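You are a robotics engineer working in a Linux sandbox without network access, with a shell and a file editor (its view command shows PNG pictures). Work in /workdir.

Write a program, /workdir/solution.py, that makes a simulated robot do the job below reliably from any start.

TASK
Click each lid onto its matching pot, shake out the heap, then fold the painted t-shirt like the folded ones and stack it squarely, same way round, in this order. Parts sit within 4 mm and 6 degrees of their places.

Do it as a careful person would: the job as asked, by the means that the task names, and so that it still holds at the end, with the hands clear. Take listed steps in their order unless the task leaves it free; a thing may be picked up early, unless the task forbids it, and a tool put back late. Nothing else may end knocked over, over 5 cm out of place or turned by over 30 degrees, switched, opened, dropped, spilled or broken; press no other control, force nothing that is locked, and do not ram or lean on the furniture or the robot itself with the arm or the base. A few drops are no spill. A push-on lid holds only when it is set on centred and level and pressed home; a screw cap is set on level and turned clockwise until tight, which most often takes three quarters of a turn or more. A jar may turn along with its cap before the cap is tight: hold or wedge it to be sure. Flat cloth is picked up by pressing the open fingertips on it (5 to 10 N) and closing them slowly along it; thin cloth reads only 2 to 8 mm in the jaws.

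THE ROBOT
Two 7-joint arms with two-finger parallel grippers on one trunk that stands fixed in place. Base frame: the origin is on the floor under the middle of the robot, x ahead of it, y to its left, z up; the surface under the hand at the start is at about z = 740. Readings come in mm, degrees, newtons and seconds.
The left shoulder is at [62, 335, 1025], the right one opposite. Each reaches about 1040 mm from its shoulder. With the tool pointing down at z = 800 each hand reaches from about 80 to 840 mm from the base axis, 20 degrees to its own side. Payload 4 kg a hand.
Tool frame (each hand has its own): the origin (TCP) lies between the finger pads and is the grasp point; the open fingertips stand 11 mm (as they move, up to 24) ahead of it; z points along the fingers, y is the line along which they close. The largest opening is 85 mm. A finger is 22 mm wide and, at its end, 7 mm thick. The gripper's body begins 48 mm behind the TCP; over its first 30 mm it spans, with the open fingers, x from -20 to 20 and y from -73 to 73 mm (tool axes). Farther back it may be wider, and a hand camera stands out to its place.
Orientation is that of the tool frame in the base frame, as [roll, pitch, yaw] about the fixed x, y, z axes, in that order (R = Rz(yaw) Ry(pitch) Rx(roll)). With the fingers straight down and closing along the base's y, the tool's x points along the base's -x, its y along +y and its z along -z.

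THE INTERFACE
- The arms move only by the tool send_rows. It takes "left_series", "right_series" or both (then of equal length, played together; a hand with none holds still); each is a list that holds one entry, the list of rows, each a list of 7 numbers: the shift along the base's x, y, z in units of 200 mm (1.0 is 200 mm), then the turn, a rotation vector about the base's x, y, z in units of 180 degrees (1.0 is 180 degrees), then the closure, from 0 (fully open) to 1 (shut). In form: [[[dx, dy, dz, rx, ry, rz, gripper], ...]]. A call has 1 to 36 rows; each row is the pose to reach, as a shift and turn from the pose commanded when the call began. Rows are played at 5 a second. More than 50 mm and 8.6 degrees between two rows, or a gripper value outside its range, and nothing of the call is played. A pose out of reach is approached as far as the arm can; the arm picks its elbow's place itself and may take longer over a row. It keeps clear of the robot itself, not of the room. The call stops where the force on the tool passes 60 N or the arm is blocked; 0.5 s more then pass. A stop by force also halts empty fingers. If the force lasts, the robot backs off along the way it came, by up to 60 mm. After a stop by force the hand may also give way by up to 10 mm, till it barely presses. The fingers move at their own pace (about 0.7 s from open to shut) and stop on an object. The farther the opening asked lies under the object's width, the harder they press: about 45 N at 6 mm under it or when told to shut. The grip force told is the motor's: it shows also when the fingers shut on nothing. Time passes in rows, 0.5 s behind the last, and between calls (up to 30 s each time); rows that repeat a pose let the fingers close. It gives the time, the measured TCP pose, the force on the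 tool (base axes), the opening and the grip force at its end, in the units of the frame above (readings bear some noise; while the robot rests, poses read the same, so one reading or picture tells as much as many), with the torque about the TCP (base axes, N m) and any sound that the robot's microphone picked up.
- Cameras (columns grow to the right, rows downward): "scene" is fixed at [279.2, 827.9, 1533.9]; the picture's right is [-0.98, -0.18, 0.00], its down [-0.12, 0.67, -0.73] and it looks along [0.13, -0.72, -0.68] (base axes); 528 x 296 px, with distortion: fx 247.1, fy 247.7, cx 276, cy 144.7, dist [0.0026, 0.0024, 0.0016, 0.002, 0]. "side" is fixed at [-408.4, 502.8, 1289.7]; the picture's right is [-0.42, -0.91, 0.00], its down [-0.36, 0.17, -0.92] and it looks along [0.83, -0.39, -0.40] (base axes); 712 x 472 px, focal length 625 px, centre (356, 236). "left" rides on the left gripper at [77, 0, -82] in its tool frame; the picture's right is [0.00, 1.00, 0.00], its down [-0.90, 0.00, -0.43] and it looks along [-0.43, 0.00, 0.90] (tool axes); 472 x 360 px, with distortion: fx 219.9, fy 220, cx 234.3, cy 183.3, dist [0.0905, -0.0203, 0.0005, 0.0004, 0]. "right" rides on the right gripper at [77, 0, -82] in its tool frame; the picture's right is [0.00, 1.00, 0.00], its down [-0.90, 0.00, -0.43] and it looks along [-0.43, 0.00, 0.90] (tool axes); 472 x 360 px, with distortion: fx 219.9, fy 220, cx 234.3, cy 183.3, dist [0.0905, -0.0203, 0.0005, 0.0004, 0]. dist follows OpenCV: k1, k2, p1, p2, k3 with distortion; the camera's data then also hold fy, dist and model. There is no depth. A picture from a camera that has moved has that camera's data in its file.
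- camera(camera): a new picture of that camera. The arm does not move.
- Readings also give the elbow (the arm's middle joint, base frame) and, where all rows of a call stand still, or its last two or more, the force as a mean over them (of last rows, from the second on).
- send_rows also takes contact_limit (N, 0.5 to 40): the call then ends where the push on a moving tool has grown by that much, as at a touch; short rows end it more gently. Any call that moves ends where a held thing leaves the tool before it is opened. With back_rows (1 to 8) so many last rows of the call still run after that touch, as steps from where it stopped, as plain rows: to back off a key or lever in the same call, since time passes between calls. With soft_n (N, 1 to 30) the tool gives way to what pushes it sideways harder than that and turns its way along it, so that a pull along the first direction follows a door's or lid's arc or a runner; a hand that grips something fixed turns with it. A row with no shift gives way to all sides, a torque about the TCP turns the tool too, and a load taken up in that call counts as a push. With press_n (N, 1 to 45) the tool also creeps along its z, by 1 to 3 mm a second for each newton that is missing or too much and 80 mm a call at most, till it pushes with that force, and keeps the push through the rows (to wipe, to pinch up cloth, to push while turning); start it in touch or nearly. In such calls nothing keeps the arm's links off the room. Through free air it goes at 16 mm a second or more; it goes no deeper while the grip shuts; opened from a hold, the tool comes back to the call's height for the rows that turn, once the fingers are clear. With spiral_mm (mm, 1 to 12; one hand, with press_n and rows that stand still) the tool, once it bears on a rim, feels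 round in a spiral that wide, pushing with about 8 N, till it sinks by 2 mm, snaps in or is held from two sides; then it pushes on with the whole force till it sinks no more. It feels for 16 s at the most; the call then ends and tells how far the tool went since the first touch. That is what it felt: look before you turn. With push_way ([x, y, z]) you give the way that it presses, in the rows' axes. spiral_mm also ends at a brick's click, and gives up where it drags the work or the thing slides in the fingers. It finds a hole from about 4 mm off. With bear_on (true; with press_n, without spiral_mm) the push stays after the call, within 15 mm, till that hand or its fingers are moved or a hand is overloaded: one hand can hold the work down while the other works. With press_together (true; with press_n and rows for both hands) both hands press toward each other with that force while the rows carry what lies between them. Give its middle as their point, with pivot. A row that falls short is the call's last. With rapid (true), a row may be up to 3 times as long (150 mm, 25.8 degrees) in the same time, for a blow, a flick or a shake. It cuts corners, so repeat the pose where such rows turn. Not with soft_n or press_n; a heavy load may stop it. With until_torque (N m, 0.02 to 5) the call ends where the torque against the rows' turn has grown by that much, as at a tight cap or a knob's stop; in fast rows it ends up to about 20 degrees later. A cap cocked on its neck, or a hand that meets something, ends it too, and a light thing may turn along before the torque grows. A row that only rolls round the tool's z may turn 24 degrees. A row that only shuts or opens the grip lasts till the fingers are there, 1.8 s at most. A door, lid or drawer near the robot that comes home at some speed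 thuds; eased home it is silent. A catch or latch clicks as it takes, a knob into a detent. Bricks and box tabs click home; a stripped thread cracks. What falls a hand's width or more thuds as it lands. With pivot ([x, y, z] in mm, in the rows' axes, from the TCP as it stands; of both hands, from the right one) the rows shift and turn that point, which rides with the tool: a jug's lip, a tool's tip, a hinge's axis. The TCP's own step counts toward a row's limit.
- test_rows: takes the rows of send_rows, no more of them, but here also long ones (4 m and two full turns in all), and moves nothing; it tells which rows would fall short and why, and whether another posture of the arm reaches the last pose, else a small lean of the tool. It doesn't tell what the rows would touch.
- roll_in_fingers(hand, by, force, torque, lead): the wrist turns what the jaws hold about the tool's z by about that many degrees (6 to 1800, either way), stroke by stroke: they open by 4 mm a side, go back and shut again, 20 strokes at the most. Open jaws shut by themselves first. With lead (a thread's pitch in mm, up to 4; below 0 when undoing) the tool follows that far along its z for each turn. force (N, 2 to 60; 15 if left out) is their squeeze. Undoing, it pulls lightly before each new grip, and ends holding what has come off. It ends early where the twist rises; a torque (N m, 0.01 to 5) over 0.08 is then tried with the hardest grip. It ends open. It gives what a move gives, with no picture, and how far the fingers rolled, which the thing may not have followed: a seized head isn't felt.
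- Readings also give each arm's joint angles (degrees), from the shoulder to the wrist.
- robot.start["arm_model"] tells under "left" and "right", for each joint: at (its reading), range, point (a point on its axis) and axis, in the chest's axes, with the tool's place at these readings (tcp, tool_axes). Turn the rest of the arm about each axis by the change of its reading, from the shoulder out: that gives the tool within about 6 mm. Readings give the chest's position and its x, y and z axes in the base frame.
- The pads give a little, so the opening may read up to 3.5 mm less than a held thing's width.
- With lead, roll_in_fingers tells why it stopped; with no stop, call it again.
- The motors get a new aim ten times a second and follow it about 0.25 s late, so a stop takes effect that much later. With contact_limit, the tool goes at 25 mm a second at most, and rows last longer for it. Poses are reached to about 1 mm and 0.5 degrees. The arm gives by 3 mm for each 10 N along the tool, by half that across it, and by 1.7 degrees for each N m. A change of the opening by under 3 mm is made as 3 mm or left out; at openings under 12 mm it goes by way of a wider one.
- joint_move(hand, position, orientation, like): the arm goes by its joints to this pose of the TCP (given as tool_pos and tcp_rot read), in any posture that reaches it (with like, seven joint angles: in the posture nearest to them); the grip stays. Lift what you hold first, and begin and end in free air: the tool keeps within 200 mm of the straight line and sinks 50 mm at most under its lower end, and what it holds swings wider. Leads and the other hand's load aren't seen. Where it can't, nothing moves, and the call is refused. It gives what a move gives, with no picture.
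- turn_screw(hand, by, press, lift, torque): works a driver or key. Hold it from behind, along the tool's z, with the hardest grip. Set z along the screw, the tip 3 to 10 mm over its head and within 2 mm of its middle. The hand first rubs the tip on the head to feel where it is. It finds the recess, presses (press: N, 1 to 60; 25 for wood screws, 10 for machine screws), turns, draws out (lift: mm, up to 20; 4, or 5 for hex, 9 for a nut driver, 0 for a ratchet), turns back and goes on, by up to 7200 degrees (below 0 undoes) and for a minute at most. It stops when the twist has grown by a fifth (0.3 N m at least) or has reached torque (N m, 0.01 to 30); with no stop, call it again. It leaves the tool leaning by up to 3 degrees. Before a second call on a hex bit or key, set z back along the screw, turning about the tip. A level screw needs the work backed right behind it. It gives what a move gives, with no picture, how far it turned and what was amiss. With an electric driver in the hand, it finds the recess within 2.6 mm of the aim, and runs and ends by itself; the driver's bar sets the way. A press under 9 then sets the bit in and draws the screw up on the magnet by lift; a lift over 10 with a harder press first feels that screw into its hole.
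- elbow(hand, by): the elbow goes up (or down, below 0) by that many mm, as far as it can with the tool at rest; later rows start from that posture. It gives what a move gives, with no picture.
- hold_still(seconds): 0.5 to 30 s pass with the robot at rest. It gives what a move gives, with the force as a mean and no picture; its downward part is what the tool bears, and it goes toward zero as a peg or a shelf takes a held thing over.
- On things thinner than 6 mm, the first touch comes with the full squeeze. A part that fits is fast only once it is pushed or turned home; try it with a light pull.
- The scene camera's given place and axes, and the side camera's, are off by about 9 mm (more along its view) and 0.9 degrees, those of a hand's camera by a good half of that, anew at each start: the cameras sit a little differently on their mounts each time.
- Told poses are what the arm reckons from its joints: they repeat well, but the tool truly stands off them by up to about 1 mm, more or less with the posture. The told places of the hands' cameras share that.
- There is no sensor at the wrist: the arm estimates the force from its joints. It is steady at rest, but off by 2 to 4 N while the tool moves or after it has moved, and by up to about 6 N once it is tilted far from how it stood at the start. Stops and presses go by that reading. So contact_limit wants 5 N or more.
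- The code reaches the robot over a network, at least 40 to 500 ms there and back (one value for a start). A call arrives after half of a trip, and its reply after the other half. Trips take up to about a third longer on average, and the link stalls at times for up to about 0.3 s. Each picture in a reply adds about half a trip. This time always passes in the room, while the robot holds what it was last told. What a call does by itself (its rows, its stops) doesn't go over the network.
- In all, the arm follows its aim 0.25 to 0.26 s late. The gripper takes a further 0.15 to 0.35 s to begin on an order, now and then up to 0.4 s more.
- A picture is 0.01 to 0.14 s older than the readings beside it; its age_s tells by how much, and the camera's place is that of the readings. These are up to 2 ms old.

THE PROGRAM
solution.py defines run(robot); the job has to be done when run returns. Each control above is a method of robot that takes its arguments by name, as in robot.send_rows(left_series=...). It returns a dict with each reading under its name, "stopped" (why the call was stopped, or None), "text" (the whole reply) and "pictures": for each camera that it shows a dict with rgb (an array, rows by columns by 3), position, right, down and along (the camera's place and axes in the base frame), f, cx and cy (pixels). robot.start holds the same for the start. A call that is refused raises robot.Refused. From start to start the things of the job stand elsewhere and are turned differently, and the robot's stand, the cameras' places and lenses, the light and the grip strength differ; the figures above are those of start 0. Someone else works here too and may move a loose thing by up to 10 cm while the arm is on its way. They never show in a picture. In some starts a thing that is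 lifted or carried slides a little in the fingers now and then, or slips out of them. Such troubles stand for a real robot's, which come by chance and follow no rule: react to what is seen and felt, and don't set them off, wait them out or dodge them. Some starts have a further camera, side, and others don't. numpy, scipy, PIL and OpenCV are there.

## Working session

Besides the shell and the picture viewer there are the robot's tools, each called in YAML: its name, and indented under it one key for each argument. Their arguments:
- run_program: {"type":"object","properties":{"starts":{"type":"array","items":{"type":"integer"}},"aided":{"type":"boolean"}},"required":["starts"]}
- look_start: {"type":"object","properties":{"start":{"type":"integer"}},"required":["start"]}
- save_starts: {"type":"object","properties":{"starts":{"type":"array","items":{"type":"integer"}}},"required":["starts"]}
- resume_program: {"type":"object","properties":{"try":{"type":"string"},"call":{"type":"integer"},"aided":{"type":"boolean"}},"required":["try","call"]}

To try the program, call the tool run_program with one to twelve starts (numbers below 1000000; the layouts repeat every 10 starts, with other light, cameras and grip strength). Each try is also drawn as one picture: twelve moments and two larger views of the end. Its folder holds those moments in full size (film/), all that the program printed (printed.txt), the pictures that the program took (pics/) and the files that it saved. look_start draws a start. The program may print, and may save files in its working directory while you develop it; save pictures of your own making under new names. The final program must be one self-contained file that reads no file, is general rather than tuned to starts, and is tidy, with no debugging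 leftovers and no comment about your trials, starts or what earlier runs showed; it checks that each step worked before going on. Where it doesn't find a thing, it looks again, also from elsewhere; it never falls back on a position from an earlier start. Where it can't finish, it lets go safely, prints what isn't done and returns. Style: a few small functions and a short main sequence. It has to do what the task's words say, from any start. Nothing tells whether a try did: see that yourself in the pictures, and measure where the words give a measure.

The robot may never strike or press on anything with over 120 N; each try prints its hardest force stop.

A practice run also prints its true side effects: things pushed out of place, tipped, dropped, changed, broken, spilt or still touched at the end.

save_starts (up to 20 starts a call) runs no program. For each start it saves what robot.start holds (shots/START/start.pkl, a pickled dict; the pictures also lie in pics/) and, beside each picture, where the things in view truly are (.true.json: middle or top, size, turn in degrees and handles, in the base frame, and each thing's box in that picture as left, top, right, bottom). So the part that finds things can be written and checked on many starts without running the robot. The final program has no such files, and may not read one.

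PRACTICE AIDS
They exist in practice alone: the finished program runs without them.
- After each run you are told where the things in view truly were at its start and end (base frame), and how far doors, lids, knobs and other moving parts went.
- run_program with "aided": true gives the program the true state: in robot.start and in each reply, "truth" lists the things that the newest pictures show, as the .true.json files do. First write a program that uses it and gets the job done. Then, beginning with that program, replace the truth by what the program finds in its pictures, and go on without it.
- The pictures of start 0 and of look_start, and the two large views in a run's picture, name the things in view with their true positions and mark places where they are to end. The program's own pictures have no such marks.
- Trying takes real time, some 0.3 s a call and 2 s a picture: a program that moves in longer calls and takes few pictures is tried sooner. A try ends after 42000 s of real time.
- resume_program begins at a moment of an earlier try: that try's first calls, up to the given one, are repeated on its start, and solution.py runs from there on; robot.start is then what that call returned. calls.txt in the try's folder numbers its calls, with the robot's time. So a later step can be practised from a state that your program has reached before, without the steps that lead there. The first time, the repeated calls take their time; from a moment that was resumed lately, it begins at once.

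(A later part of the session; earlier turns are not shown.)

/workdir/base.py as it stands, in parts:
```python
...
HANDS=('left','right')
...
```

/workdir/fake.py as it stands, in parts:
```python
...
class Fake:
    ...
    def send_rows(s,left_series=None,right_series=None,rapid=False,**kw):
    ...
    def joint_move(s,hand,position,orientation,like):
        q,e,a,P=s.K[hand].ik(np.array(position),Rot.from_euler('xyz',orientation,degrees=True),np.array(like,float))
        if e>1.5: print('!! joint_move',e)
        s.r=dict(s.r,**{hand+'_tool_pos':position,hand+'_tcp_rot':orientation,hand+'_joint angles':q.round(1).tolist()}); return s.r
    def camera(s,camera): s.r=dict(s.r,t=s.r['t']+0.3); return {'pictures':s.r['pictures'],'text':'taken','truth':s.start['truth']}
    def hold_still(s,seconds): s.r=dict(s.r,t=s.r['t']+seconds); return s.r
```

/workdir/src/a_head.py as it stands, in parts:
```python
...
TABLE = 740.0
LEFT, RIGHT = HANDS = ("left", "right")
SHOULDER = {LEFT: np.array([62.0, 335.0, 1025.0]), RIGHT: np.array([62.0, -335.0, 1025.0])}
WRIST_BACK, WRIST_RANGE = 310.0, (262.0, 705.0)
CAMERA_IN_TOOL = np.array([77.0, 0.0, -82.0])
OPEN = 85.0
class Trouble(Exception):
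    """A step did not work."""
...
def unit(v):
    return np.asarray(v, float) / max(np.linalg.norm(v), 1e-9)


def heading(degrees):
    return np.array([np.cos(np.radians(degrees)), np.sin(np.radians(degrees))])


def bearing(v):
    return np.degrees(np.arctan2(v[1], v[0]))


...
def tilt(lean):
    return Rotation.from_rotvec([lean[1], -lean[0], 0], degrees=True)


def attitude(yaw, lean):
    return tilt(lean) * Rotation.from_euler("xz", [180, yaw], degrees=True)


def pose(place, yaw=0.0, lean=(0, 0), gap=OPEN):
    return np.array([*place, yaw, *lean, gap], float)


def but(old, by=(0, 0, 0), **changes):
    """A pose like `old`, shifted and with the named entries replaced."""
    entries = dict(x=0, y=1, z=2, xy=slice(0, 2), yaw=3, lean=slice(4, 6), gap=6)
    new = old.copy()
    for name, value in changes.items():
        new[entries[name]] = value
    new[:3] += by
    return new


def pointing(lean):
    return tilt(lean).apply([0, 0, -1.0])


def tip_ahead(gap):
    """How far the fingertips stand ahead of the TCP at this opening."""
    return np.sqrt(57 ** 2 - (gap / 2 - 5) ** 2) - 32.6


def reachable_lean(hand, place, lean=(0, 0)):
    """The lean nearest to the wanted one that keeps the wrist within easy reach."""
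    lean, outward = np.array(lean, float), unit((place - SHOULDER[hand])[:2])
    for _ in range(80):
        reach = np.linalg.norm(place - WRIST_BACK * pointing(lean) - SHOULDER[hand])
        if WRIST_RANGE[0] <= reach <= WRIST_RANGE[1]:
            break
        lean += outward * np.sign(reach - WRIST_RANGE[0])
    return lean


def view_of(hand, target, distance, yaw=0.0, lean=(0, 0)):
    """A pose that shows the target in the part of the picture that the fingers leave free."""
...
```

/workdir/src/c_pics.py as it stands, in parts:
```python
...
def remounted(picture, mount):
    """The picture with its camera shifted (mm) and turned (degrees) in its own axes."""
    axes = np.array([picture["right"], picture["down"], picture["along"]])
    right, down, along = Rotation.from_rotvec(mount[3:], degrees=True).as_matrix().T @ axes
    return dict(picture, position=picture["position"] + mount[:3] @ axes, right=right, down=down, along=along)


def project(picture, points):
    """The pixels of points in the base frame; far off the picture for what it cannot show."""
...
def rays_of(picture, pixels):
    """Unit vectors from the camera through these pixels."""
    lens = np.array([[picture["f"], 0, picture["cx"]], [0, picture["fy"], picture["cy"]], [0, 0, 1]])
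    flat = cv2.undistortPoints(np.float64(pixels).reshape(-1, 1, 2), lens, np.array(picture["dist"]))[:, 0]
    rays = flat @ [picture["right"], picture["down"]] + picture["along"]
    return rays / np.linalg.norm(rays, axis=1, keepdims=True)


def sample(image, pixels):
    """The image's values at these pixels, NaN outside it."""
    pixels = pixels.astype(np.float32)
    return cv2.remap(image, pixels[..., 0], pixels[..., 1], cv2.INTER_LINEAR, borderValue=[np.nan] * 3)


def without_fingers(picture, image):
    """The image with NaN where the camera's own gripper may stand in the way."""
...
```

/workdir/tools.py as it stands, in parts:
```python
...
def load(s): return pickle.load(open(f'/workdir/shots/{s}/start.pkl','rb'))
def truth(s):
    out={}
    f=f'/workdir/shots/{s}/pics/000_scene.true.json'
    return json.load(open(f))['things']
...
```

View /workdir/tmp/a.png

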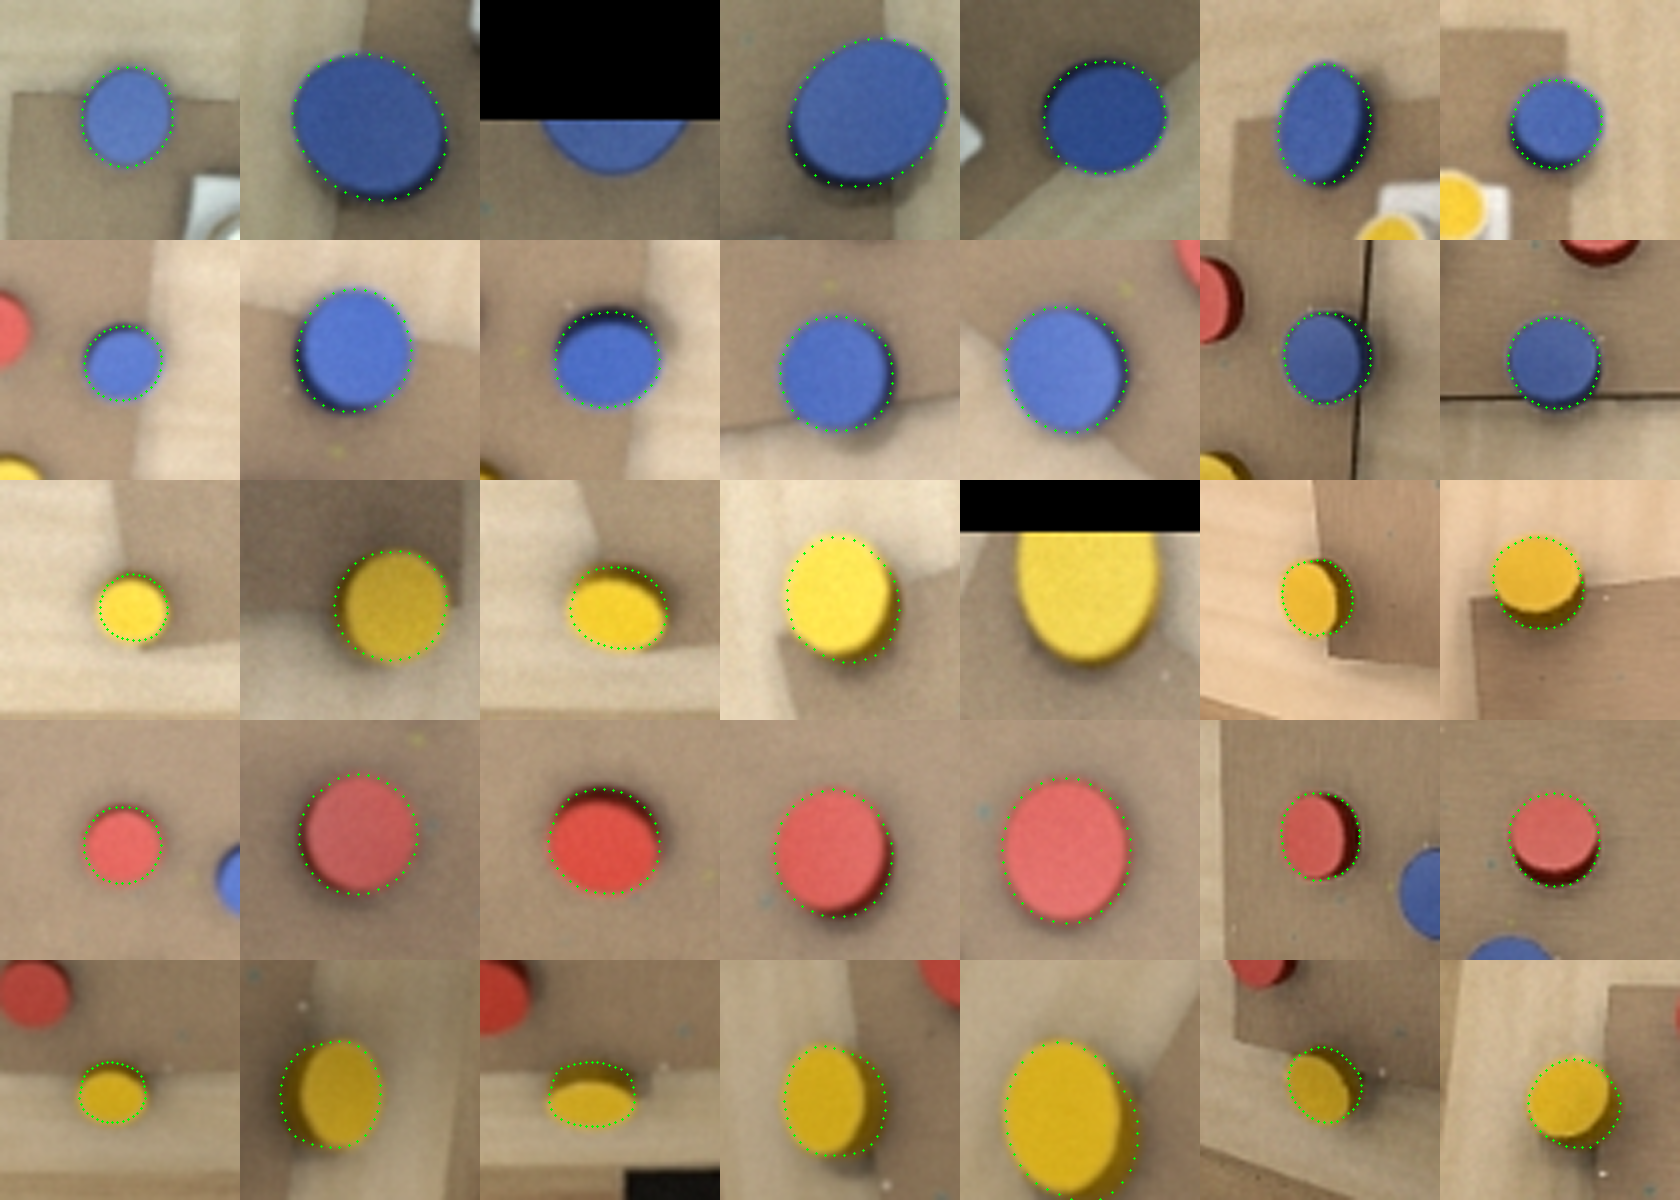

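```bash
cd /workdir; cat > src/d_discs.py <<'EOF'
# ---------------------------------------------------------------- finding lids and pots

PAINTS = {"red": (1.0, -1.0, 0.0, -0.09), "yellow": (0.0, 1.0, -1.0, -0.10), "blue": (-1.0, 0.0, 1.0, 0.08)}
LID_RADIUS, LID_HEIGHT, PAINT_RADIUS = 19.2, 12.0, 14.0
CIRCLE = heading(np.arange(0, 360, 10.0)).T


class Disc:
    """The top of a lid or the paint in a pot's mouth; a tool along its axis has its lean."""

    def __init__(self, colour, is_lid, centre):
        self.colour, self.is_lid, self.centre, self.lean = colour, is_lid, np.array(centre, float), np.zeros(2)

    def rim(self, centre, lean, swell=0.0):
        radius = (LID_RADIUS if self.is_lid else PAINT_RADIUS) + swell
        return centre + radius * CIRCLE @ (tilt(lean).as_matrix().T)[:2]


def paint_mask(picture, colour):
    rgb = cv2.GaussianBlur(picture["rgb"].astype(np.float32), (0, 0), 0.6)
    share = rgb / (rgb.sum(2, keepdims=True) + 25)
    strength = {name: share @ np.float32(w[:3]) + w[3] for name, w in PAINTS.items()}
    strength["red"] -= np.maximum(strength["yellow"], 0)
    return cv2.morphologyEx(np.uint8(strength[colour] > 0.12), cv2.MORPH_OPEN, np.ones((3, 3)))


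def round_patches(picture, colour):
    """For each round patch of this colour: the camera's place, the ray to it and the angle it spans."""
    for contour in cv2.findContours(paint_mask(picture, colour), cv2.RETR_EXTERNAL, cv2.CHAIN_APPROX_NONE)[0]:
        sides = cv2.minAreaRect(contour)[1]
        if min(sides) > max(6, 0.45 * max(sides)) and cv2.contourArea(contour) > 0.7 * np.prod(sides):
            rays = rays_of(picture, contour)
            middle = unit(rays.mean(0))
            yield picture["position"], middle, 2 * np.arccos((rays @ middle).min())


def spot_disc(pictures, colour, is_lid):
    """Where the views agree on a round patch of this colour, size and height, or None."""
    radius, heights = (LID_RADIUS, np.arange(6, 16, 3)) if is_lid else (PAINT_RADIUS, np.arange(38, 62, 3))
    patches = [patch for picture in pictures for patch in round_patches(picture, colour) if patch[1][2] < -0.3]
    if not patches:
        return None
    places = np.array([eye + ray * (TABLE + h - eye[2]) / ray[2] for eye, ray, _ in patches for h in heights])
    score = 0
    for eye, ray, span in patches:
        miss = np.linalg.norm(np.cross(places - eye, ray), axis=1)
        size = span * np.linalg.norm(places - eye, axis=1) / (2 * radius)
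        score += np.exp(-(miss / 14) ** 2 - ((size - 1) / 0.18) ** 2)
    if score.max() > 0.5 * min(2, len(pictures)):
        return Disc(colour, is_lid, places[np.argmax(score)] + [0, 0, is_lid * LID_HEIGHT / 2])


def disc_outline(picture, disc):
    """Pixels on the first sharp edge round the disc's middle, or None where this view shows no such face."""
    rgb, expected = without_fingers(picture, picture["rgb"]), project(picture, disc.rim(disc.centre, disc.lean))
    middle, size = expected.mean(0), np.ptp(expected, axis=0).max() / 2
    steps = np.arange(0, 1.7 * size + 3, 0.25)
    for _ in range(3):
        rays = sample(rgb, middle + CIRCLE[:, None] * steps[:, None])
        slope = np.linalg.norm(ndimage.gaussian_filter1d(rays, 2.5, axis=1, order=1), axis=2)
        slope = np.nan_to_num(slope, nan=-1.0)
        sharp = slope > np.maximum(0.35 * np.median(slope.max(1)), 1.0)
        peaks = sharp[:, 1:-1] & (slope[:, 1:-1] >= slope[:, :-2]) & (slope[:, 1:-1] > slope[:, 2:]) & (slope[:, 2:] > 0)
        edge = (middle + CIRCLE * steps[np.argmax(peaks, 1) + 1, None])[peaks.any(1)]
        if len(edge) < 28:
            return None
        middle = edge.mean(0)
    shape = expected - expected.mean(0)
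    misfit = ((edge - middle) @ CIRCLE.T - (shape @ CIRCLE.T).max(0)).max(1)
    return edge if np.percentile(np.abs(misfit), 80) < 0.2 * size else None


def outline_error(picture, rim, edge):
    """How many pixels each edge point lies outside the picture of the rim."""
    return (edge @ CIRCLE.T - (project(picture, rim) @ CIRCLE.T).max(0)).max(1)


def fit_discs(pictures, loose, in_set, calibrate=False):
    """Fit the discs to their outlines; those in the set share one axis. Returns mount corrections."""
    discs = loose + in_set
    seen = [(p, i, edge) for p in pictures for i, d in enumerate(discs) if (edge := disc_outline(p, d)) is not None]
    if any(sum(i == k for _, i, _ in seen) < 2 for k in range(len(discs))):
        raise Trouble("a lid or a pot is not seen from two sides")
    groups = [min(i, len(loose)) for i in range(len(discs))]
    start = [np.ravel([d.centre for d in discs]), np.zeros(2 * max(groups) + 2), np.zeros(2), np.zeros(12 * calibrate)]
    cuts = np.cumsum([len(part) for part in start[:-1]])

    def unpack(x):
        centres, leans, swell, mounts = np.split(x, cuts)
        return centres.reshape(-1, 3), leans.reshape(-1, 2), swell, dict(zip(HANDS, mounts.reshape(-1, 6)))

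    def errors(x):
        centres, leans, swell, mounts = unpack(x)
        rims = [d.rim(c, leans[g], swell[int(d.is_lid)]) for d, c, g in zip(discs, centres, groups)]
        cameras = {id(p): remounted(p, mounts[p["hand"]]) if mounts else p for p in pictures}
        terms = [outline_error(cameras[id(p)], rims[i], edge) for p, i, edge in seen]
        pots = np.array([c for d, c in zip(discs, centres) if not d.is_lid]).reshape(-1, 3)
        terms.append(3 * np.diff(pots @ pointing(leans[-1])))
        terms += [mount * np.repeat([0.1, 1.0], 3) for mount in mounts.values()]
        return np.concatenate(terms + [swell, 0.02 * leans.ravel()])

    fit = least_squares(errors, np.concatenate(start), loss="soft_l1", f_scale=0.4, ftol=1e-4, max_nfev=30)
    centres, leans, swell, mounts = unpack(fit.x)
    for disc, centre, group in zip(discs, centres, groups):
        disc.centre, disc.lean = centre, leans[group]
    return mounts, (np.percentile(np.abs(fit.fun), 85), swell)


EOF
cat > t2.py <<'EOF'
import time,sys
from tools import *
exec(open('src/a_head.py').read()+open('src/c_pics.py').read()+open('src/d_discs.py').read())
for s in range(10):
    D=pickle.load(open(f'runs/007_start{s}/survey.pkl','rb')); T={t['name']:t for t in truth(s)}
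    pics=[dict(d[1],hand=d[0],gap=85) for d in D]
    t0=time.time()
    pots=[spot_disc(pics,c,False) for c in PAINTS]; lids=[spot_disc(pics,c,True) for c in PAINTS]
    t1=time.time()
    try:
        m,e=fit_discs(pics,lids,pots,True)
    except Trouble: print(s,'fail',[sum(disc_outline(p,d) is not None for p in pics) for d in lids+pots]); continue
    pics=[remounted(p,m[p['hand']]) for p in pics]
    m2,e=fit_discs(pics,lids,pots,True)
    n=[sum(disc_outline(p,d) is not None for p in pics) for d in lids+pots]
    print(s,'t %.1f %.1f'%(t1-t0,time.time()-t1),'err %.2f'%e[0],e[1].round(2),n,*[np.round(m[h]+m2[h],1) for h in HANDS])
    print('   ',*[f"{np.round(l.centre+6*pointing(l.lean)-T[l.colour+' pot lid']['centre'],1)} {np.hypot(*l.lean):.0f}/{T[l.colour+' pot lid']['tilt']}" for l in lids],'set',np.round(pots[2].centre+pointing(pots[1].lean)*21.5-T['fabric paint set']['centre'],1),np.round(pots[1].lean,1),T['fabric paint set']['tilt'],np.round([np.linalg.norm(pots[i].centre-pots[2].centre) for i in (0,1)],1))
EOF
python t2.py
```

```text
0 t 0.3 3.4 err 0.47 [-0.16 -0.13] [7, 7, 6, 4, 6, 7] [ 1.9 -4.8  2.5  0.5  0.7  0.6] [-2.3 -2.9  0.9  0.6  0.4  0.3]
    [ 0.   0.6 -1. ] 0/0 [ 0.9  1.1 -1. ] 12/12 [-0.  -0.7 -1.2] 13/15 set [-0.  -0.3  0.4] [1.1 2.9] 2 [67.9 67.9]
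1 t 0.3 2.4 err 0.44 [-0.09 -0.64] [7, 6, 7, 6, 6, 7] [-2.9  1.8  0.8 -0.   0.1  0. ] [ 1.5  1.   0.7 -0.2  0.1  0.2]
    [0.1 0.2 0.3] 3/0 [ 0.6 -0.3  0.3] 11/12 [-1.3  0.2  0.2] 1/0 set [-0.2  0.9  0.1] [1.3 2.9] 4 [67.7 67.6]
2 t 0.2 2.6 err 0.42 [-0.29 -0.5 ] [7, 5, 6, 6, 7, 7] [ 0.   3.  17.6 -0.   0.2  0.1] [-0.9 -5.8  7.6  0.  -0.1  0.1]
    [-0.2  1.1 -0.4] 2/0 [ 0.5  0.2 -0.9] 13/15 [-0.7  0.4 -0. ] 3/0 set [0.1 0.8 0.1] [0.7 8.3] 9 [67.9 68. ]
3 t 0.2 2.4 err 0.43 [-0.36 -0.47] [7, 6, 7, 7, 5, 7] [-3.3 -3.3  2.  -0.7 -0.2 -0.4] [ 1.   5.6  9.1 -0.2  0.3 -0. ]
    [ 0.4 -0.8  0.3] 1/0 [ 0.7 -1.1  0.2] 2/0 [-0.8 -0.6  1.1] 2/0 set [ 1.  -0.1  0.3] [-0.   6.4] 5 [67.8 67.7]
4 t 0.2 2.6 err 0.46 [0.03 0.01] [7, 7, 6, 7, 7, 7] [-1.8 -1.9 -0.2 -0.1  0.2  0.2] [ 8.2  1.3  3.   0.6 -0.2  0.3]
    [-0.5  0.8 -0.9] 1/0 [-0.8  0.2 -0.5] 1/0 [ 0.9  0.  -1.1] 12/15 set [ 0.4 -0.7  0.7] [-0.8  3.2] 5 [68.5 68.5]
5 t 0.2 3.0 err 0.39 [-0.31 -0.21] [7, 7, 7, 6, 5, 6] [ 3.1  0.1  0.6 -0.   0.1 -0.3] [ 0.4  4.7  2.1  0.1  0.6 -0.1]
    [-0.  -0.1 -0.5] 1/0 [ 0.4 -0.1 -0.9] 2/0 [ 0.6 -0.6 -0.3] 1/0 set [0.5 1.  0.5] [-5.3  1.2] 6 [68.1 68.1]
6 t 0.2 3.4 err 0.48 [-0.    0.01] [7, 7, 6, 6, 2, 7] [ 2.6 -1.4 -5.6  0.3  0.4 -0.4] [-3.6 -1.  -2.4  0.2  0.8  0.3]
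    [-0.9 -0.2 -0. ] 0/0 [ 0.2 -0.2  0.1] 12/12 [0.4 0.7 0.2] 0/0 set [ 0.4 -0.2  1.5] [ 0.8 -0.2] 0 [ 68.7 118.3]
7 t 0.2 2.8 err 0.41 [-0.2  -0.24] [7, 6, 7, 5, 7, 6] [-2.5  2.1 -3.2 -0.4 -0.5  0.4] [-2.2 -3.4  2.9 -0.1  0.2 -0.4]
    [ 0.   3.6 11.1] 196/18 [ 0.5 -0.1 -0. ] 2/0 [-0.5 -0.1  1.2] 0/0 set [-0.1  0.7  1.2] [-0.   0.8] 0 [67.8 67.8]Traceback (most recent call last):
  File "/workdir/t2.py", line 11, in <module>
    m,e=fit_discs(pics,lids,pots,True)
        ~~~~~~~~~^^^^^^^^^^^^^^^^^^^^^
  File "<string>", line 261, in fit_discs
  File "<string>", line 239, in disc_outline
  File "<string>", line 132, in sample
cv2.error: OpenCV(4.12.0) /io/opencv/modules/imgproc/src/imgwarp.cpp:1713: error: (-215:Assertion failed) dst.cols < SHRT_MAX && dst.rows < SHRT_MAX && src.cols < SHRT_MAX && src.rows < SHRT_MAX in function 'remap'
```

```bash
cd /workdir; python - <<'EOF'
s=open('src/a_head.py').read()
s=s.replace('''def but(old''','''def pose_of(place, rotation, gap):
    way = rotation.apply([0, 0, 1.0])
    lean = unit(way[:2]) * np.degrees(np.arccos(np.clip(-way[2], -1, 1)))
    return pose(place, bearing((tilt(lean).inv() * rotation).apply([1.0, 0, 0])), lean, gap)


def but(old''')
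s=s.replace('''def reachable_lean(hand, place, lean=(0, 0)):
    """The lean nearest to the wanted one that keeps the wrist within easy reach."""
    lean, outward = np.array(lean, float), unit((place - SHOULDER[hand])[:2])
    for _ in range(80):
        reach = np.linalg.norm(place - WRIST_BACK * pointing(lean) - SHOULDER[hand])
        if WRIST_RANGE[0] <= reach <= WRIST_RANGE[1]:
            break
        lean += outward * np.sign(reach - WRIST_RANGE[0])
    return lean
''','''def overreach(hand, place, lean):
    """By how much the wrist would be too far from the shoulder (above 0) or too near (below 0)."""
    reach = np.linalg.norm(place - WRIST_BACK * pointing(lean) - SHOULDER[hand])
    return reach - np.clip(reach, *WRIST_RANGE)


def reachable_lean(hand, place, lean=(0, 0)):
    """The lean nearest to the wanted one that keeps the wrist within easy reach."""
    lean, outward = np.array(lean, float), unit((place - SHOULDER[hand])[:2])
    for _ in range(40):
        excess = overreach(hand, place, lean)
        if abs(excess) < 1:
            break
        lean += outward * np.clip(excess / 5, -5, 5)
    return lean
''').replace('(262.0, 705.0)','(256.0, 705.0)')
open('src/a_head.py','w').write(s)
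EOF
cat > src/b_arms.py <<'EOF'
# ---------------------------------------------------------------- the arms

class Arms:
    """Moves the hands through poses and takes their pictures."""

    def __init__(self, robot):
        self.robot, self.readings = robot, robot.start
        self.grip = {hand: OPEN if self.gap(hand) > 80 else 0.0 for hand in HANDS}
        self.mounts = {hand: np.zeros(6) for hand in HANDS}

    def gap(self, hand):
        return self.readings[hand + "_finger_gap"]

    def rotation(self, hand):
        return Rotation.from_euler("xyz", self.readings[hand + "_tcp_rot"], degrees=True)

    def at(self, hand):
        return pose_of(self.readings[hand + "_tool_pos"], self.rotation(hand), self.grip[hand])

    def play(self, rows, **options):
        """Send poses as rows, 36 to a call; returns why the robot stopped, or None."""
        for first in range(0, len(next(iter(rows.values()))), 36):
            series = {}
            for hand, poses in rows.items():
                place, undo, poses = self.at(hand)[:3], self.rotation(hand).inv(), poses[first:first + 36]
                series[hand + "_series"] = [[np.r_[(p[:3] - place) / 200, (attitude(p[3], p[4:6]) * undo).as_rotvec() / np.pi,
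                                                   1 - p[6] / OPEN].tolist() for p in poses]]
                self.grip[hand] = poses[-1][6]
            self.readings = self.robot.send_rows(**series, **options)
            if self.readings["stopped"]:
                return self.readings["stopped"]

    def move(self, ways, step=45, **options):
        """Lead each hand through its poses, the hands in step, by at most `step` mm a row."""
        length = max(len(np.atleast_2d(way)) for way in ways.values())
        ways = {hand: np.vstack([self.at(hand), way] + [np.atleast_2d(way)[-1]] * length)[:length + 1] for hand, way in ways.items()}
        rows, rapid = {hand: [] for hand in ways}, np.max(step) > 45
        for leg, pace in enumerate(np.broadcast_to(step, length)):
            changes = {hand: way[leg + 1] - way[leg] for hand, way in ways.items()}
            count = max(max(np.linalg.norm(d[:3]) / pace, np.linalg.norm(d[3:6]) / (16 if rapid else 6.5)) for d in changes.values())
            for share in np.linspace(0, 1, max(1, int(np.ceil(count))) + 1)[1:]:
                for hand, way in ways.items():
                    row = but(way[leg] + share * changes[hand], gap=way[leg + 1][6])
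                    rows[hand].append(but(row, lean=reachable_lean(hand, row[:3], row[4:6])))
        stop = self.play(rows, rapid=bool(rapid), **options)
        missed = max(np.linalg.norm(self.at(hand)[:3] - way[-1][:3]) for hand, way in ways.items())
        if (stop or missed > 25) and not options:
            raise Trouble(f"a hand did not get where it was sent ({stop})")
        return stop

    def travel(self, ways, clear=TABLE + 190):
        """Go quickly to a pose, over everything that stands on the table."""
        detours = {}
        for hand, goal in ways.items():
            start = self.at(hand)
            detours[hand] = [but(start, z=max(start[2], clear)), but(goal, z=max(goal[2], clear)), goal]
        self.move(detours, step=90)

    def unwind(self, hand, goal):
        """Go to a pose in the posture that leaves the wrist free to turn both ways."""
        self.readings = self.robot.joint_move(hand=hand, position=goal[:3].tolist(), like=[0, 25, 0, 75, 0, 60, 0],
                                              orientation=attitude(goal[3], goal[4:6]).as_euler("xyz", degrees=True).tolist())

    def picture(self, hand):
        self.robot.hold_still(seconds=0.5)
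        picture = self.robot.camera(camera=hand)["pictures"][hand]
        return remounted(dict(picture, hand=hand, gap=self.gap(hand)), self.mounts[hand])

    def look(self, hand, target, distance, yaw=0.0, lean=(0, 0), clear=TABLE + 190):
        self.travel({hand: view_of(hand, target, distance, yaw, lean)}, clear)
        return self.picture(hand)


EOF
cat > src/e_lids.py <<'EOF'
# ---------------------------------------------------------------- capping the pots

PARKED = {LEFT: pose([380, 600, 1120], 0, (10, 10)), RIGHT: pose([380, -520, 1120], 0, (10, -10))}
AROUND = ((-80, (-10, -25)), (0, (-20, 0)), (80, (-10, 25)), (130, (-10, 0)))
SEAT_HEIGHT, LID_GAP = 3.0, 56.0


def find_paints(arms):
    """The middle of the coloured discs, searched for from several places."""
    for target in ((470, 450), (700, 450), (470, 150), (750, 100)):
        picture = arms.look(LEFT, np.array([*target, TABLE]), 450)
        discs = [spot_disc([picture], colour, is_lid) for colour in PAINTS for is_lid in (True, False)]
        places = [disc.centre for disc in discs if disc]
        if len(places) >= 3:
            return picture, (np.min(places, 0) + np.max(places, 0)) / 2
    raise Trouble("the paint set is not to be seen")


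def survey_paints(arms):
    """Find lids and pots from all round, and from them how the hands' cameras sit on their mounts."""
    first, middle = find_paints(arms)
    pictures = [first] + [arms.look(LEFT, middle, 300, yaw, lean) for yaw, lean in AROUND]
    arms.travel({LEFT: PARKED[LEFT]})
    pictures += [arms.look(RIGHT, middle, 400, yaw, lean) for yaw, lean in ((0, (10, 35)), (90, (0, 40)))]
    arms.travel({RIGHT: PARKED[RIGHT]})
    lids = {colour: spot_disc(pictures, colour, True) for colour in PAINTS}
    pots = {colour: spot_disc(pictures, colour, False, lids[colour]) for colour in PAINTS}
    if not all([*lids.values(), *pots.values()]):
        raise Trouble("a lid or a pot is not to be seen")
    for _ in range(2):
        mounts = fit_discs(pictures, [*lids.values()], [*pots.values()], calibrate=True)
        pictures = [remounted(picture, mounts[picture["hand"]]) for picture in pictures]
        arms.mounts = {hand: arms.mounts[hand] + mounts[hand] for hand in HANDS}
    return lids, pots


def tool_over(disc, hold, height, gap):
    """The pose whose fingertips, shut on a lid, hold the lid's top at this height over the disc."""
    rotation = tilt(disc.lean) * hold
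    slant = np.arccos(-hold.apply([0, 0, 1.0])[2].round(6))
    middle = disc.centre - (height - LID_HEIGHT / 2) * pointing(disc.lean)
    return pose_of(middle - rotation.apply([0, 0, tip_ahead(2 * LID_RADIUS) - 3.5 + 9 * np.sin(slant)]), rotation, gap)


def best_hold(lid, pot, others):
    """How to turn the hand on the lid so that it reaches both places and has room for its fingers."""
    def cost(yaw, pitch):
        hold = Rotation.from_euler("yxz", [pitch, 180, yaw], degrees=True)
        ends = [tool_over(lid, hold, 0, LID_GAP), tool_over(pot, hold, SEAT_HEIGHT, LID_GAP)]
        across = heading(yaw + 90)
        room = min(np.linalg.norm(lid.centre[:2] + side * across - other.centre[:2]) for side in (-45, 45) for other in others)
        return (abs(pitch) + 0.03 * abs(yaw) + 0.4 * abs(across @ lid.lean) + max(0, 60 - room)
                + 3 * sum(abs(overreach(LEFT, end[:3], end[4:6])) for end in ends))

    yaw, pitch = min(((yaw, pitch) for yaw in range(-110, 111, 10) for pitch in range(-30, 31, 5)), key=lambda c: cost(*c))
    return Rotation.from_euler("yxz", [pitch, 180, yaw], degrees=True)


def close_views(arms, place):
    return [arms.look(LEFT, place, 210, yaw, lean, TABLE + 150) for yaw, lean in ((-60, (-12, -20)), (0, (-25, 0)), (60, (-12, 20)))]


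def still_there(picture, disc):
    edge = disc_outline(picture, disc)
    if edge is None:
        return False
    pixel = np.linalg.norm(disc.centre - picture["position"]) / picture["f"]
    error = pixel * np.percentile(np.abs(outline_error(picture, disc.rim(disc.centre, disc.lean), edge)), 80)
    note("still", disc.colour, disc.is_lid, round(error, 2))
    return error < 2.0


def pick_lid(arms, lid, hold):
    arms.travel({LEFT: tool_over(lid, hold, 45, LID_GAP)})
    if not still_there(arms.picture(LEFT), lid):
        raise Trouble(f"the {lid.colour} lid has moved")
    down = tool_over(lid, hold, 0, LID_GAP)
    arms.move({LEFT: [tool_over(lid, hold, 12, LID_GAP), down, down, but(down, gap=2 * LID_RADIUS - 9)]}, step=[20, 6, 6, 6])
    note("grasp", arms.gap(LEFT), arms.readings["left_force"], arms.readings["left_gripper_force"])
    arms.move({LEFT: tool_over(lid, hold, 40, arms.grip[LEFT])}, step=20)
    arms.picture(LEFT)
    if abs(arms.gap(LEFT) - 2 * LID_RADIUS + 1) > 3.5:
        raise Trouble(f"the {lid.colour} lid is not in the fingers")


def put_lid(arms, pot, hold):
    grip = arms.grip[LEFT]
    arms.travel({LEFT: tool_over(pot, hold, 55, grip)}, TABLE + 140)
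    still_there(arms.picture(LEFT), pot)
    arms.move({LEFT: [tool_over(pot, hold, 17, grip)] * 2}, step=15)
    note("over", np.round(arms.at(LEFT) - tool_over(pot, hold, 17, grip), 1))
    axis = pointing(pot.lean)
    for force, rows in ((8, 6), (25, 5), (45, 5)):
        arms.play({LEFT: [arms.at(LEFT)] * rows}, press_n=force, push_way=axis.tolist())
        note("press", force, np.round(arms.at(LEFT)[:3] - tool_over(pot, hold, 0, grip)[:3], 1), arms.readings["left_force"], arms.gap(LEFT), arms.readings["text"].split("chest axes")[-1][60:])
    arms.move({LEFT: [but(arms.at(LEFT), gap=LID_GAP)] * 2 + [tool_over(pot, hold, 50, LID_GAP)]}, step=25)


def cap_pots(arms):
    lids, pots = survey_paints(arms)
    for colour in PAINTS:
        pictures = close_views(arms, lids[colour].centre)
        lid = lids[colour] = spot_disc(pictures, colour, True)
        fit_discs(pictures, [lid], [])
        lid.lean *= np.hypot(*lid.lean) > 6
        pot = pots[colour]
        hold = best_hold(lid, pot, [d for d in [*lids.values(), *pots.values()] if d is not lid])
        note(colour, lid.centre.round(1), lid.lean.round(), pot.centre.round(1), pot.lean.round(1), hold.as_euler("yxz", degrees=True).round())
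        pick_lid(arms, lid, hold)
        put_lid(arms, pot, hold)
        pictures = close_views(arms, pot.centre)
        lid = lids[colour] = Disc(colour, True, pot.centre + [0, 0, SEAT_HEIGHT])
        fit_discs(pictures, [lid], [])
        note("seated", (lid.centre - pot.centre).round(1), (lid.lean - pot.lean).round(1))


EOF
python - <<'EOF'
s=open('/workdir/src/d_discs.py').read()
s=s.replace('def spot_disc(pictures, colour, is_lid):','def spot_disc(pictures, colour, is_lid, other=None):')
s=s.replace('''    if not patches:
        return None
''','''    if other:
        patches = [patch for patch in patches if np.linalg.norm(np.cross(other.centre - patch[0], patch[1])) > 20]
    if not patches:
        return None
''')
s=s.replace('''    steps = np.arange(0, 1.7''','''    if expected.min() < -50:
        return None
    steps = np.arange(0, 1.7''')
s=s.replace('''    fit = least_squares(errors, np.concatenate(start), loss="soft_l1", f_scale=0.4, ftol=1e-4, max_nfev=30)
    centres, leans, swell, mounts = unpack(fit.x)''','''    start = np.concatenate(start)
    fit = least_squares(errors, start, bounds=(start - 30, start + 30), loss="soft_l1", f_scale=0.4, ftol=1e-4, max_nfev=40)
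    centres, leans, _, mounts = unpack(fit.x)''')
s=s.replace("return mounts, (np.percentile(np.abs(fit.fun), 85), swell)","return mounts")
open('/workdir/src/d_discs.py','w').write(s)
s=open('/workdir/t2.py').read()
s=s.replace("pots=[spot_disc(pics,c,False) for c in PAINTS]; lids=[spot_disc(pics,c,True) for c in PAINTS]","lids=[spot_disc(pics,c,True) for c in PAINTS]; pots=[spot_disc(pics,c,False,l) for c,l in zip(PAINTS,lids)]").replace("m,e=","m=").replace("m2,e=","m2=").replace("'err %.2f'%e[0],e[1].round(2),","")
open('/workdir/t2.py','w').write(s)
EOF
python t2.py
cat > src/y_debug.py <<'EOF'
import pickle, time
_log = []


def note(*things):
    with open("log.txt", "a") as f:
        print(*things, file=f)


EOF
cat > m_lids.py <<'EOF'
def run(robot):
    arms = Arms(robot)
    arms.unwind(LEFT, view_of(LEFT, np.array([470, 450, TABLE]), 450))
    arms.unwind(RIGHT, pose([480, -380, 1100], 0, (15, 0)))
    try:
        cap_pots(arms)
    except Trouble as trouble:
        print(trouble)
    arms.travel({LEFT: PARKED[LEFT]})
EOF
cat > mk.sh <<'EOF'
#!/bin/sh
# usage: mk.sh mainfile
cd /workdir; cat src/[a-y]_*.py $1 > solution.py; python -c "import ast;ast.parse(open('solution.py').read())"; wc -l solution.py
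EOF
chmod +x mk.sh; ./mk.sh m_lids.py
```

```text
0 t 0.3 2.6 [7, 7, 6, 4, 6, 7] [ 1.9 -4.7  2.4  0.5  0.7  0.6] [-2.3 -2.9  0.9  0.6  0.4  0.3]
    [ 0.   0.6 -1. ] 0/0 [ 0.9  1.1 -1. ] 12/12 [-0.  -0.7 -1.2] 13/15 set [-0.  -0.3  0.4] [1.1 3. ] 2 [67.9 67.9]
1 t 0.3 2.5 [7, 6, 7, 6, 6, 7] [-2.9  1.8  0.8 -0.   0.1  0. ] [ 1.5  1.   0.7 -0.2  0.1  0.2]
    [0.1 0.2 0.3] 3/0 [ 0.6 -0.3  0.3] 11/12 [-1.3  0.2  0.2] 1/0 set [-0.2  0.9  0.1] [1.3 2.9] 4 [67.7 67.6]
2 t 0.2 2.6 [7, 5, 6, 6, 7, 7] [ 0.   3.  17.6 -0.   0.2  0.1] [-0.9 -5.8  7.6  0.  -0.1  0.1]
    [-0.2  1.1 -0.4] 2/0 [ 0.5  0.2 -0.9] 13/15 [-0.7  0.4 -0.1] 3/0 set [0.1 0.8 0.1] [0.7 8.3] 9 [67.9 68. ]
3 t 0.3 2.9 [7, 6, 7, 7, 5, 7] [-3.3 -3.3  2.1 -0.7 -0.2 -0.4] [ 1.   5.6  9.2 -0.2  0.3 -0. ]
    [ 0.4 -0.8  0.3] 1/0 [ 0.8 -1.1  0.2] 2/0 [-0.8 -0.6  1.1] 2/0 set [ 1.  -0.   0.2] [-0.   6.4] 5 [67.7 67.7]
4 t 0.3 2.6 [7, 7, 6, 7, 7, 7] [-1.8 -1.9 -0.3 -0.1  0.2  0.2] [ 8.2  1.3  3.   0.6 -0.2  0.3]
    [-0.5  0.8 -0.9] 1/0 [-0.8  0.2 -0.5] 1/0 [ 0.9  0.  -1.1] 12/15 set [ 0.4 -0.7  0.7] [-0.8  3.2] 5 [68.5 68.5]
5 t 0.3 2.7 [7, 7, 7, 6, 5, 6] [ 3.1  0.1  0.6 -0.   0.1 -0.3] [ 0.4  4.7  2.1  0.1  0.6 -0.1]
    [-0.  -0.1 -0.5] 0/0 [ 0.4 -0.1 -0.9] 2/0 [ 0.6 -0.6 -0.3] 1/0 set [0.5 1.  0.5] [-5.3  1.2] 6 [68.1 68.1]
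6 t 0.2 2.9 [7, 7, 6, 6, 6, 7] [ 2.7 -1.4 -5.5  0.3  0.4 -0.4] [-2.7 -0.9 -2.3  0.2  0.6  0.4]
    [-0.7 -0.1  0.2] 0/0 [ 0.4 -0.2  0.3] 12/12 [0.5 0.6 0. ] 0/0 set [ 0.2 -0.3  1.3] [ 0.4 -0.3] 0 [68.5 68.2]
7 t 0.3 2.4 [7, 6, 7, 5, 7, 6] [-2.4  2.1 -3.2 -0.4 -0.5  0.4] [-2.1 -3.4  2.9 -0.1  0.1 -0.4]
    [-0.1  0.2 -0.4] 17/18 [ 0.5 -0.1 -0. ] 2/0 [-0.5 -0.   1.2] 0/0 set [-0.1  0.7  1.2] [-0.   0.8] 0 [67.8 67.8]
8 t 0.2 3.3 [7, 7, 7, 7, 3, 7] [ 1.4 -3.1 -0.3  0.3  0.3 -0.2] [-0.8  2.8 15.  -0.2  0.2  0.3]
    [ 0.2 -0.  -1.7] 17/17 [ 0.6  0.1 -0.8] 16/16 [-0.8  0.4 -0.7] 1/0 set [-0.2  0.1  0.5] [-0.7  4.2] 4 [68.  68.1]
9 t 0.4 3.3 [7, 6, 6, 7, 6, 7] [-5.3  0.5  2.5 -0.   0.2  0.2] [-1.4 -1.8 -1.7 -0.4  0.6 -0.6]
    [ 0.1  0.1 -1. ] 3/0 [ 1.   0.2 -2.8] 13/14 [ 0.2 -0.1 -0.7] 3/0 set [ 0.6  0.1 -0.6] [ 0.3 -2.2] 0 [68.  67.9]
512 solution.py
```

```bash
cd /workdir; cat > dry_lids.py <<'EOF'
import sys, importlib.util, pickle, numpy as np
from fake import Fake
sp=importlib.util.spec_from_file_location('s','solution.py'); m=importlib.util.module_from_spec(sp); sp.loader.exec_module(m)
spot,fit=m.spot_disc,m.fit_discs
for n in sys.argv[1:]:
    D=pickle.load(open(f'runs/007_start{n}/survey.pkl','rb')); pics=[dict(d[1],hand=d[0],gap=85) for d in D]
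    lids={c:spot(pics,c,True) for c in m.PAINTS}; pots={c:spot(pics,c,False,lids[c]) for c in m.PAINTS}; fit(pics,[*lids.values()],[*pots.values()],True)
    m.spot_disc=lambda p,c,l,o=None:(lids if l else pots)[c]
    m.fit_discs=lambda *a,**k:{h:np.zeros(6) for h in m.HANDS}
    m.still_there=lambda *a:True
    m.note=lambda *a: print(*a) if a[0] in m.PAINTS else None
    print('== start',n); f=Fake(int(n)); m.Arms.gap=lambda s,h:37.5 if hasattr(s,'mounts') else 85; m.run(f); print('t',f.r['t'])
EOF
python dry_lids.py 0 1 2 3 4 5 6 7 8 9 2>&1 | cut -c1-170
```

```text
== start 0
red [370.8 515.4 757.1] [0. 0.] [548.8 329.8 784.6] [0.5 2.7] [ 180.    0. -180.]
yellow [306.4 474.9 754.8] [12. -0.] [474.9 443.8 789.5] [0.5 2.7] [ 175.    0. -180.]
blue [571.8 530.5 756.4] [-10.  -9.] [511.8 386.7 787. ] [0.5 2.7] [ 180.    0. -140.]
t 135.30000000000007
== start 1
red [428.1 469.  758.3] [-0.  0.] [339.  330.5 785.3] [1.2 2.4] [-180.    0.  170.]
yellow [369.8 519.8 756.3] [ -3. -11.] [469.7 364.8 789.6] [1.2 2.4] [ 180.    0. -110.]
blue [530.7 447.3 758.2] [0. 0.] [404.4 347.6 787.5] [1.2 2.4] [ 180.    0. -180.]
t 134.9000000000001
== start 2
red [375.9 485.9 757.6] [-0.  0.] [470.6 376.1 786.3] [0.6 7.8] [ 180.    0. -180.]
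yellow [297.4 557.6 756. ] [ -1. -13.] [335.  386.7 786.4] [0.6 7.8] [-180.    0. -100.]
blue [526.3 504.5 757.8] [0. 0.] [402.8 381.5 786.3] [0.6 7.8] [ 180.    0. -180.]
t 135.3000000000001
== start 3
red [438.6 431.1 758.3] [-0.  0.] [447.4 359.6 789.6] [-0.2  6.4] [ 180.    0. -110.]
yellow [324.7 487.8 758.2] [-0.  0.] [318.9 316.9 785.4] [-0.2  6.4] [ 180.    0. -180.]
blue [508.1 487.5 759.1] [0. 0.] [383.1 338.4 787.6] [-0.2  6.4] [ 180.    0. -180.]
t 134.50000000000009
== start 4
red [414.4 469.8 757.2] [0. 0.] [495.5 315.2 785.5] [-0.6  3.4] [ 180.    0. -180.]
yellow [310.2 443.  757.5] [-0.  0.] [367.8 364.6 789.9] [-0.6  3.4] [ 180.    0. -180.]
blue [557.1 448.3 755.8] [-12.  -1.] [431.7 340.1 788.1] [-0.6  3.4] [ 180.    0. -180.]
t 134.1000000000001
== start 5
red [421.1 424.9 757.5] [0. 0.] [582.4 338.4 785.4] [-5.4  1.2] [ 180.    0. -130.]
yellow [329.6 413.1 757.2] [-0.  0.] [574.5 474.3 788.9] [-5.4  1.2] [ 180.    0. -180.]
blue [403.5 355.4 757.6] [-0.  0.] [578.5 406.4 787.1] [-5.4  1.2] [ 180.    0. -180.]
t 134.50000000000009
== start 6
red [315.3 442.9 758.1] [ 0. -0.] [352.3 349.9 789.4] [ 0.4 -0.2] [ 180.    0. -180.]
yellow [374.  504.  756.1] [  3. -12.] [485.5 380.  790.4] [ 0.4 -0.2] [-180.    0.  110.]
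blue [563.5 496.6 758. ] [ 0. -0.] [419.1 364.9 789.9] [ 0.4 -0.2] [ 180.    0. -180.]
t 134.9000000000001
== start 7
red [393.9 453.1 756.8] [ -2. -16.] [303.2 291.8 789.8] [-0.2  0.9] [ 180.    0. -150.]
yellow [324.7 451.  758.1] [-0.  0.] [436.8 314.9 789.7] [-0.2  0.9] [ 180.    0. -180.]
blue [485.5 403.  759.1] [0. 0.] [369.9 303.4 789.9] [-0.2  0.9] [ 180.    0. -180.]
t 134.50000000000009
== start 8
red [494.1 652.8 755.3] [  0. -17.] [546.6 513.8 789.9] [-0.5  3.9] [-180.    0.   90.]
yellow [389.9 604.2 755.8] [16. -0.] [677.3 477.2 786.2] [-0.5  3.9] [-180.    0.  160.]
blue [420.2 517.5 757.3] [ 0. -0.] [612.1 495.4 788. ] [-0.5  3.9] [ 180.    0. -180.]
t 135.50000000000006
== start 9
red [448.2 430.7 757.1] [-0.  0.] [341.8 356.9 787.3] [ 0.2 -2.1] [-180.    0.  110.]
yellow [278.7 454.3 754.1] [13. -2.] [477.4 350.8 788.2] [ 0.2 -2.1] [ 170.    0. -150.]
blue [533.8 405.8 757.2] [0. 0.] [409.6 353.9 787.9] [ 0.2 -2.1] [ 180.    0. -170.]
t 134.70000000000007
```

run_program:
  starts: [0,2,9]

```text
start 0: the program ran to its end; ended at 52 s after 26 calls; force stops 0; side effects: none; picture: runs/008_start0/film.png
truly, at the start (base frame, mm): fabric paint set middle [512.0, 388.0, 765.0], turned 33.0 degrees; red pot lid middle [371.0, 515.0, 752.0], turned -156.0 degrees; blue pot lid middle [571.0, 530.0, 751.0], turned 100.0 degrees; yellow pot lid middle [307.0, 474.0, 750.0], turned 94.0 degrees; painted t-shirt middle [763.0, -448.0, 772.0], its own corners (two of the hem, then the upper outer ends) [[749.0, -369.0, 741.0], [766.0, -440.0, 741.0], [670.0, -508.0, 741.0], [833.0, -384.0, 741.0]], the middle of its top edge [750.0, -533.0, 745.0], 21% lying open; paint set board middle [447.0, 464.0, 743.0], turned -90.0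 degrees; folded t-shirt middle [467.0, -260.0, 771.0], turned -69.0 degrees; folded t-shirt middle [473.0, -257.0, 750.0], turned -70.0 degrees
truly, at the end (base frame, mm): fabric paint set middle [512.0, 388.0, 765.0], turned 33.0 degrees; red pot lid middle [371.0, 515.0, 752.0], turned -156.0 degrees; blue pot lid middle [571.0, 530.0, 751.0], turned 100.0 degrees; yellow pot lid middle [307.0, 474.0, 750.0], turned 94.0 degrees; painted t-shirt middle [763.0, -448.0, 772.0], its own corners (two of the hem, then the upper outer ends) [[749.0, -369.0, 741.0], [766.0, -440.0, 741.0], [670.0, -508.0, 741.0], [833.0, -384.0, 741.0]], the middle of its top edge [750.0, -533.0, 745.0], 21% lying open; folded t-shirt middle [467.0, -260.0, 771.0], turned -69.0 degrees; folded t-shirt middle [473.0, -257.0, 750.0], turned -70.0 degrees; paint set board middle [447.0, 464.0, 743.0], turned -90.0 degrees
a hand did not get where it was sent (stopped in row 8 (right hand): the arm was blocked (upper arm on something outside); the commanded pose is now the measured one)

start 2: the program ran to its end; ended at 46 s after 26 calls; force stops 0; side effects: none; picture: runs/008_start2/film.png
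truly, at the start (base frame, mm): fabric paint set middle [403.0, 384.0, 765.0], turned 85.0 degrees; red pot lid middle [376.0, 485.0, 752.0], turned -81.0 degrees; blue pot lid middle [527.0, 504.0, 752.0], turned -13.0 degrees; yellow pot lid middle [297.0, 556.0, 751.0], turned -143.0 degrees; painted t-shirt middle [709.0, -428.0, 772.0], its own corners (two of the hem, then the upper outer ends) [[694.0, -350.0, 741.0], [711.0, -421.0, 741.0], [617.0, -490.0, 741.0], [778.0, -363.0, 741.0]], the middle of its top edge [697.0, -514.0, 745.0], 21% lying open; folded t-shirt middle [418.0, -217.0, 771.0], turned -100.0 degrees; paint set board middle [400.0, 472.0, 743.0], turned -92.0 degrees; folded t-shirt middle [424.0, -224.0, 750.0], turned -101.0 degrees
truly, at the end (base frame, mm): fabric paint set middle [403.0, 384.0, 765.0], turned 85.0 degrees; red pot lid middle [376.0, 485.0, 752.0], turned -81.0 degrees; blue pot lid middle [527.0, 504.0, 752.0], turned -13.0 degrees; yellow pot lid middle [297.0, 556.0, 751.0], turned -143.0 degrees; painted t-shirt middle [709.0, -428.0, 772.0], its own corners (two of the hem, then the upper outer ends) [[694.0, -350.0, 741.0], [711.0, -421.0, 741.0], [617.0, -490.0, 741.0], [778.0, -363.0, 741.0]], the middle of its top edge [697.0, -514.0, 745.0], 21% lying open; folded t-shirt middle [418.0, -217.0, 771.0], turned -100.0 degrees; folded t-shirt middle [424.0, -224.0, 750.0], turned -101.0 degrees; paint set board middle [400.0, 472.0, 743.0], turned -92.0 degrees
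a hand did not get where it was sent (stopped in row 8 (right hand): the arm was blocked (upper arm on something outside); the commanded pose is now the measured one)

start 9: the program ran to its end; ended at 114 s after 71 calls; force stops 0; side effects: none; picture: runs/008_start9/film.png
truly, at the start (base frame, mm): fabric paint set middle [409.0, 353.0, 767.0], turned -92.0 degrees; red pot lid middle [448.0, 431.0, 752.0], turned -9.0 degrees; blue pot lid middle [534.0, 406.0, 752.0], turned 179.0 degrees; yellow pot lid middle [279.0, 454.0, 751.0], turned 107.0 degrees; painted t-shirt middle [688.0, -504.0, 772.0], its own corners (two of the hem, then the upper outer ends) [[655.0, -432.0, 741.0], [689.0, -497.0, 741.0], [614.0, -586.0, 741.0], [740.0, -425.0, 741.0]], the middle of its top edge [697.0, -590.0, 745.0], 21% lying open; paint set board middle [411.0, 388.0, 743.0], turned -92.0 degrees; folded t-shirt middle [390.0, -312.0, 771.0], turned -97.0 degrees; folded t-shirt middle [396.0, -318.0, 750.0], turned -98.0 degrees
truly, at the end (base frame, mm): fabric paint set middle [409.0, 353.0, 767.0], turned -92.0 degrees; red pot lid middle [341.0, 356.0, 788.0], turned -9.0 degrees; blue pot lid middle [534.0, 406.0, 752.0], turned 179.0 degrees; yellow pot lid middle [279.0, 454.0, 751.0], turned 107.0 degrees; painted t-shirt middle [688.0, -504.0, 772.0], its own corners (two of the hem, then the upper outer ends) [[655.0, -432.0, 741.0], [689.0, -497.0, 741.0], [614.0, -586.0, 741.0], [740.0, -425.0, 741.0]], the middle of its top edge [697.0, -590.0, 745.0], 21% lying open; folded t-shirt middle [390.0, -312.0, 771.0], turned -97.0 degrees; folded t-shirt middle [396.0, -318.0, 750.0], turned -98.0 degrees; paint set board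 middle [411.0, 388.0, 743.0], turned -92.0 degrees
the yellow lid has moved
```

```bash
cd /workdir; cat runs/008_start9/log.txt | cut -c1-400; tail -3 runs/008_start0/calls.txt | cut -c1-300; ls runs/008_start0/film | head -20
```

```text
red [448.4 431.3 757.8] [-0.  0.] [341.8 356.3 787.6] [ 0.2 -2.4] [-180.    0.  110.]
still red True 0.97
grasp 38.8 [-0.9, -0.4, 0.3] 20.4
over [ 0.1 -0.5 -0.   0.1 -0.1 -0.2  0. ]
press 8 [0.2 0.2 7.3] [-1.8, -1.5, 5.5] 38.8 , 1.0]]
press 25 [ 0.1 -0.4 -0.7] [-2.0, -1.3, 16.4] 38.8 , 1.0]]
heard: snap
press 45 [  0.7  -1.  -18. ] [-4.6, -1.3, 33.0] 38.4 , 1.0]]
seated [-0.5  0.1  5.9] [0.1 2.3]
yellow [278.5 454.5 756.2] [14. -2.] [478.7 351.1 788.3] [ 0.2 -2.4] [165.   0. 170.]
24 47.6 s camera
25 50.7 s send_rows
26 52.1 s send_rows
00_0s.png
01_9s.png
02_9s.png
03_16s.png
04_22s.png
05_27s.png
06_27s.png
07_33s.png
08_42s.png
09_47s.png
10_47s.png
11_52s.png
```

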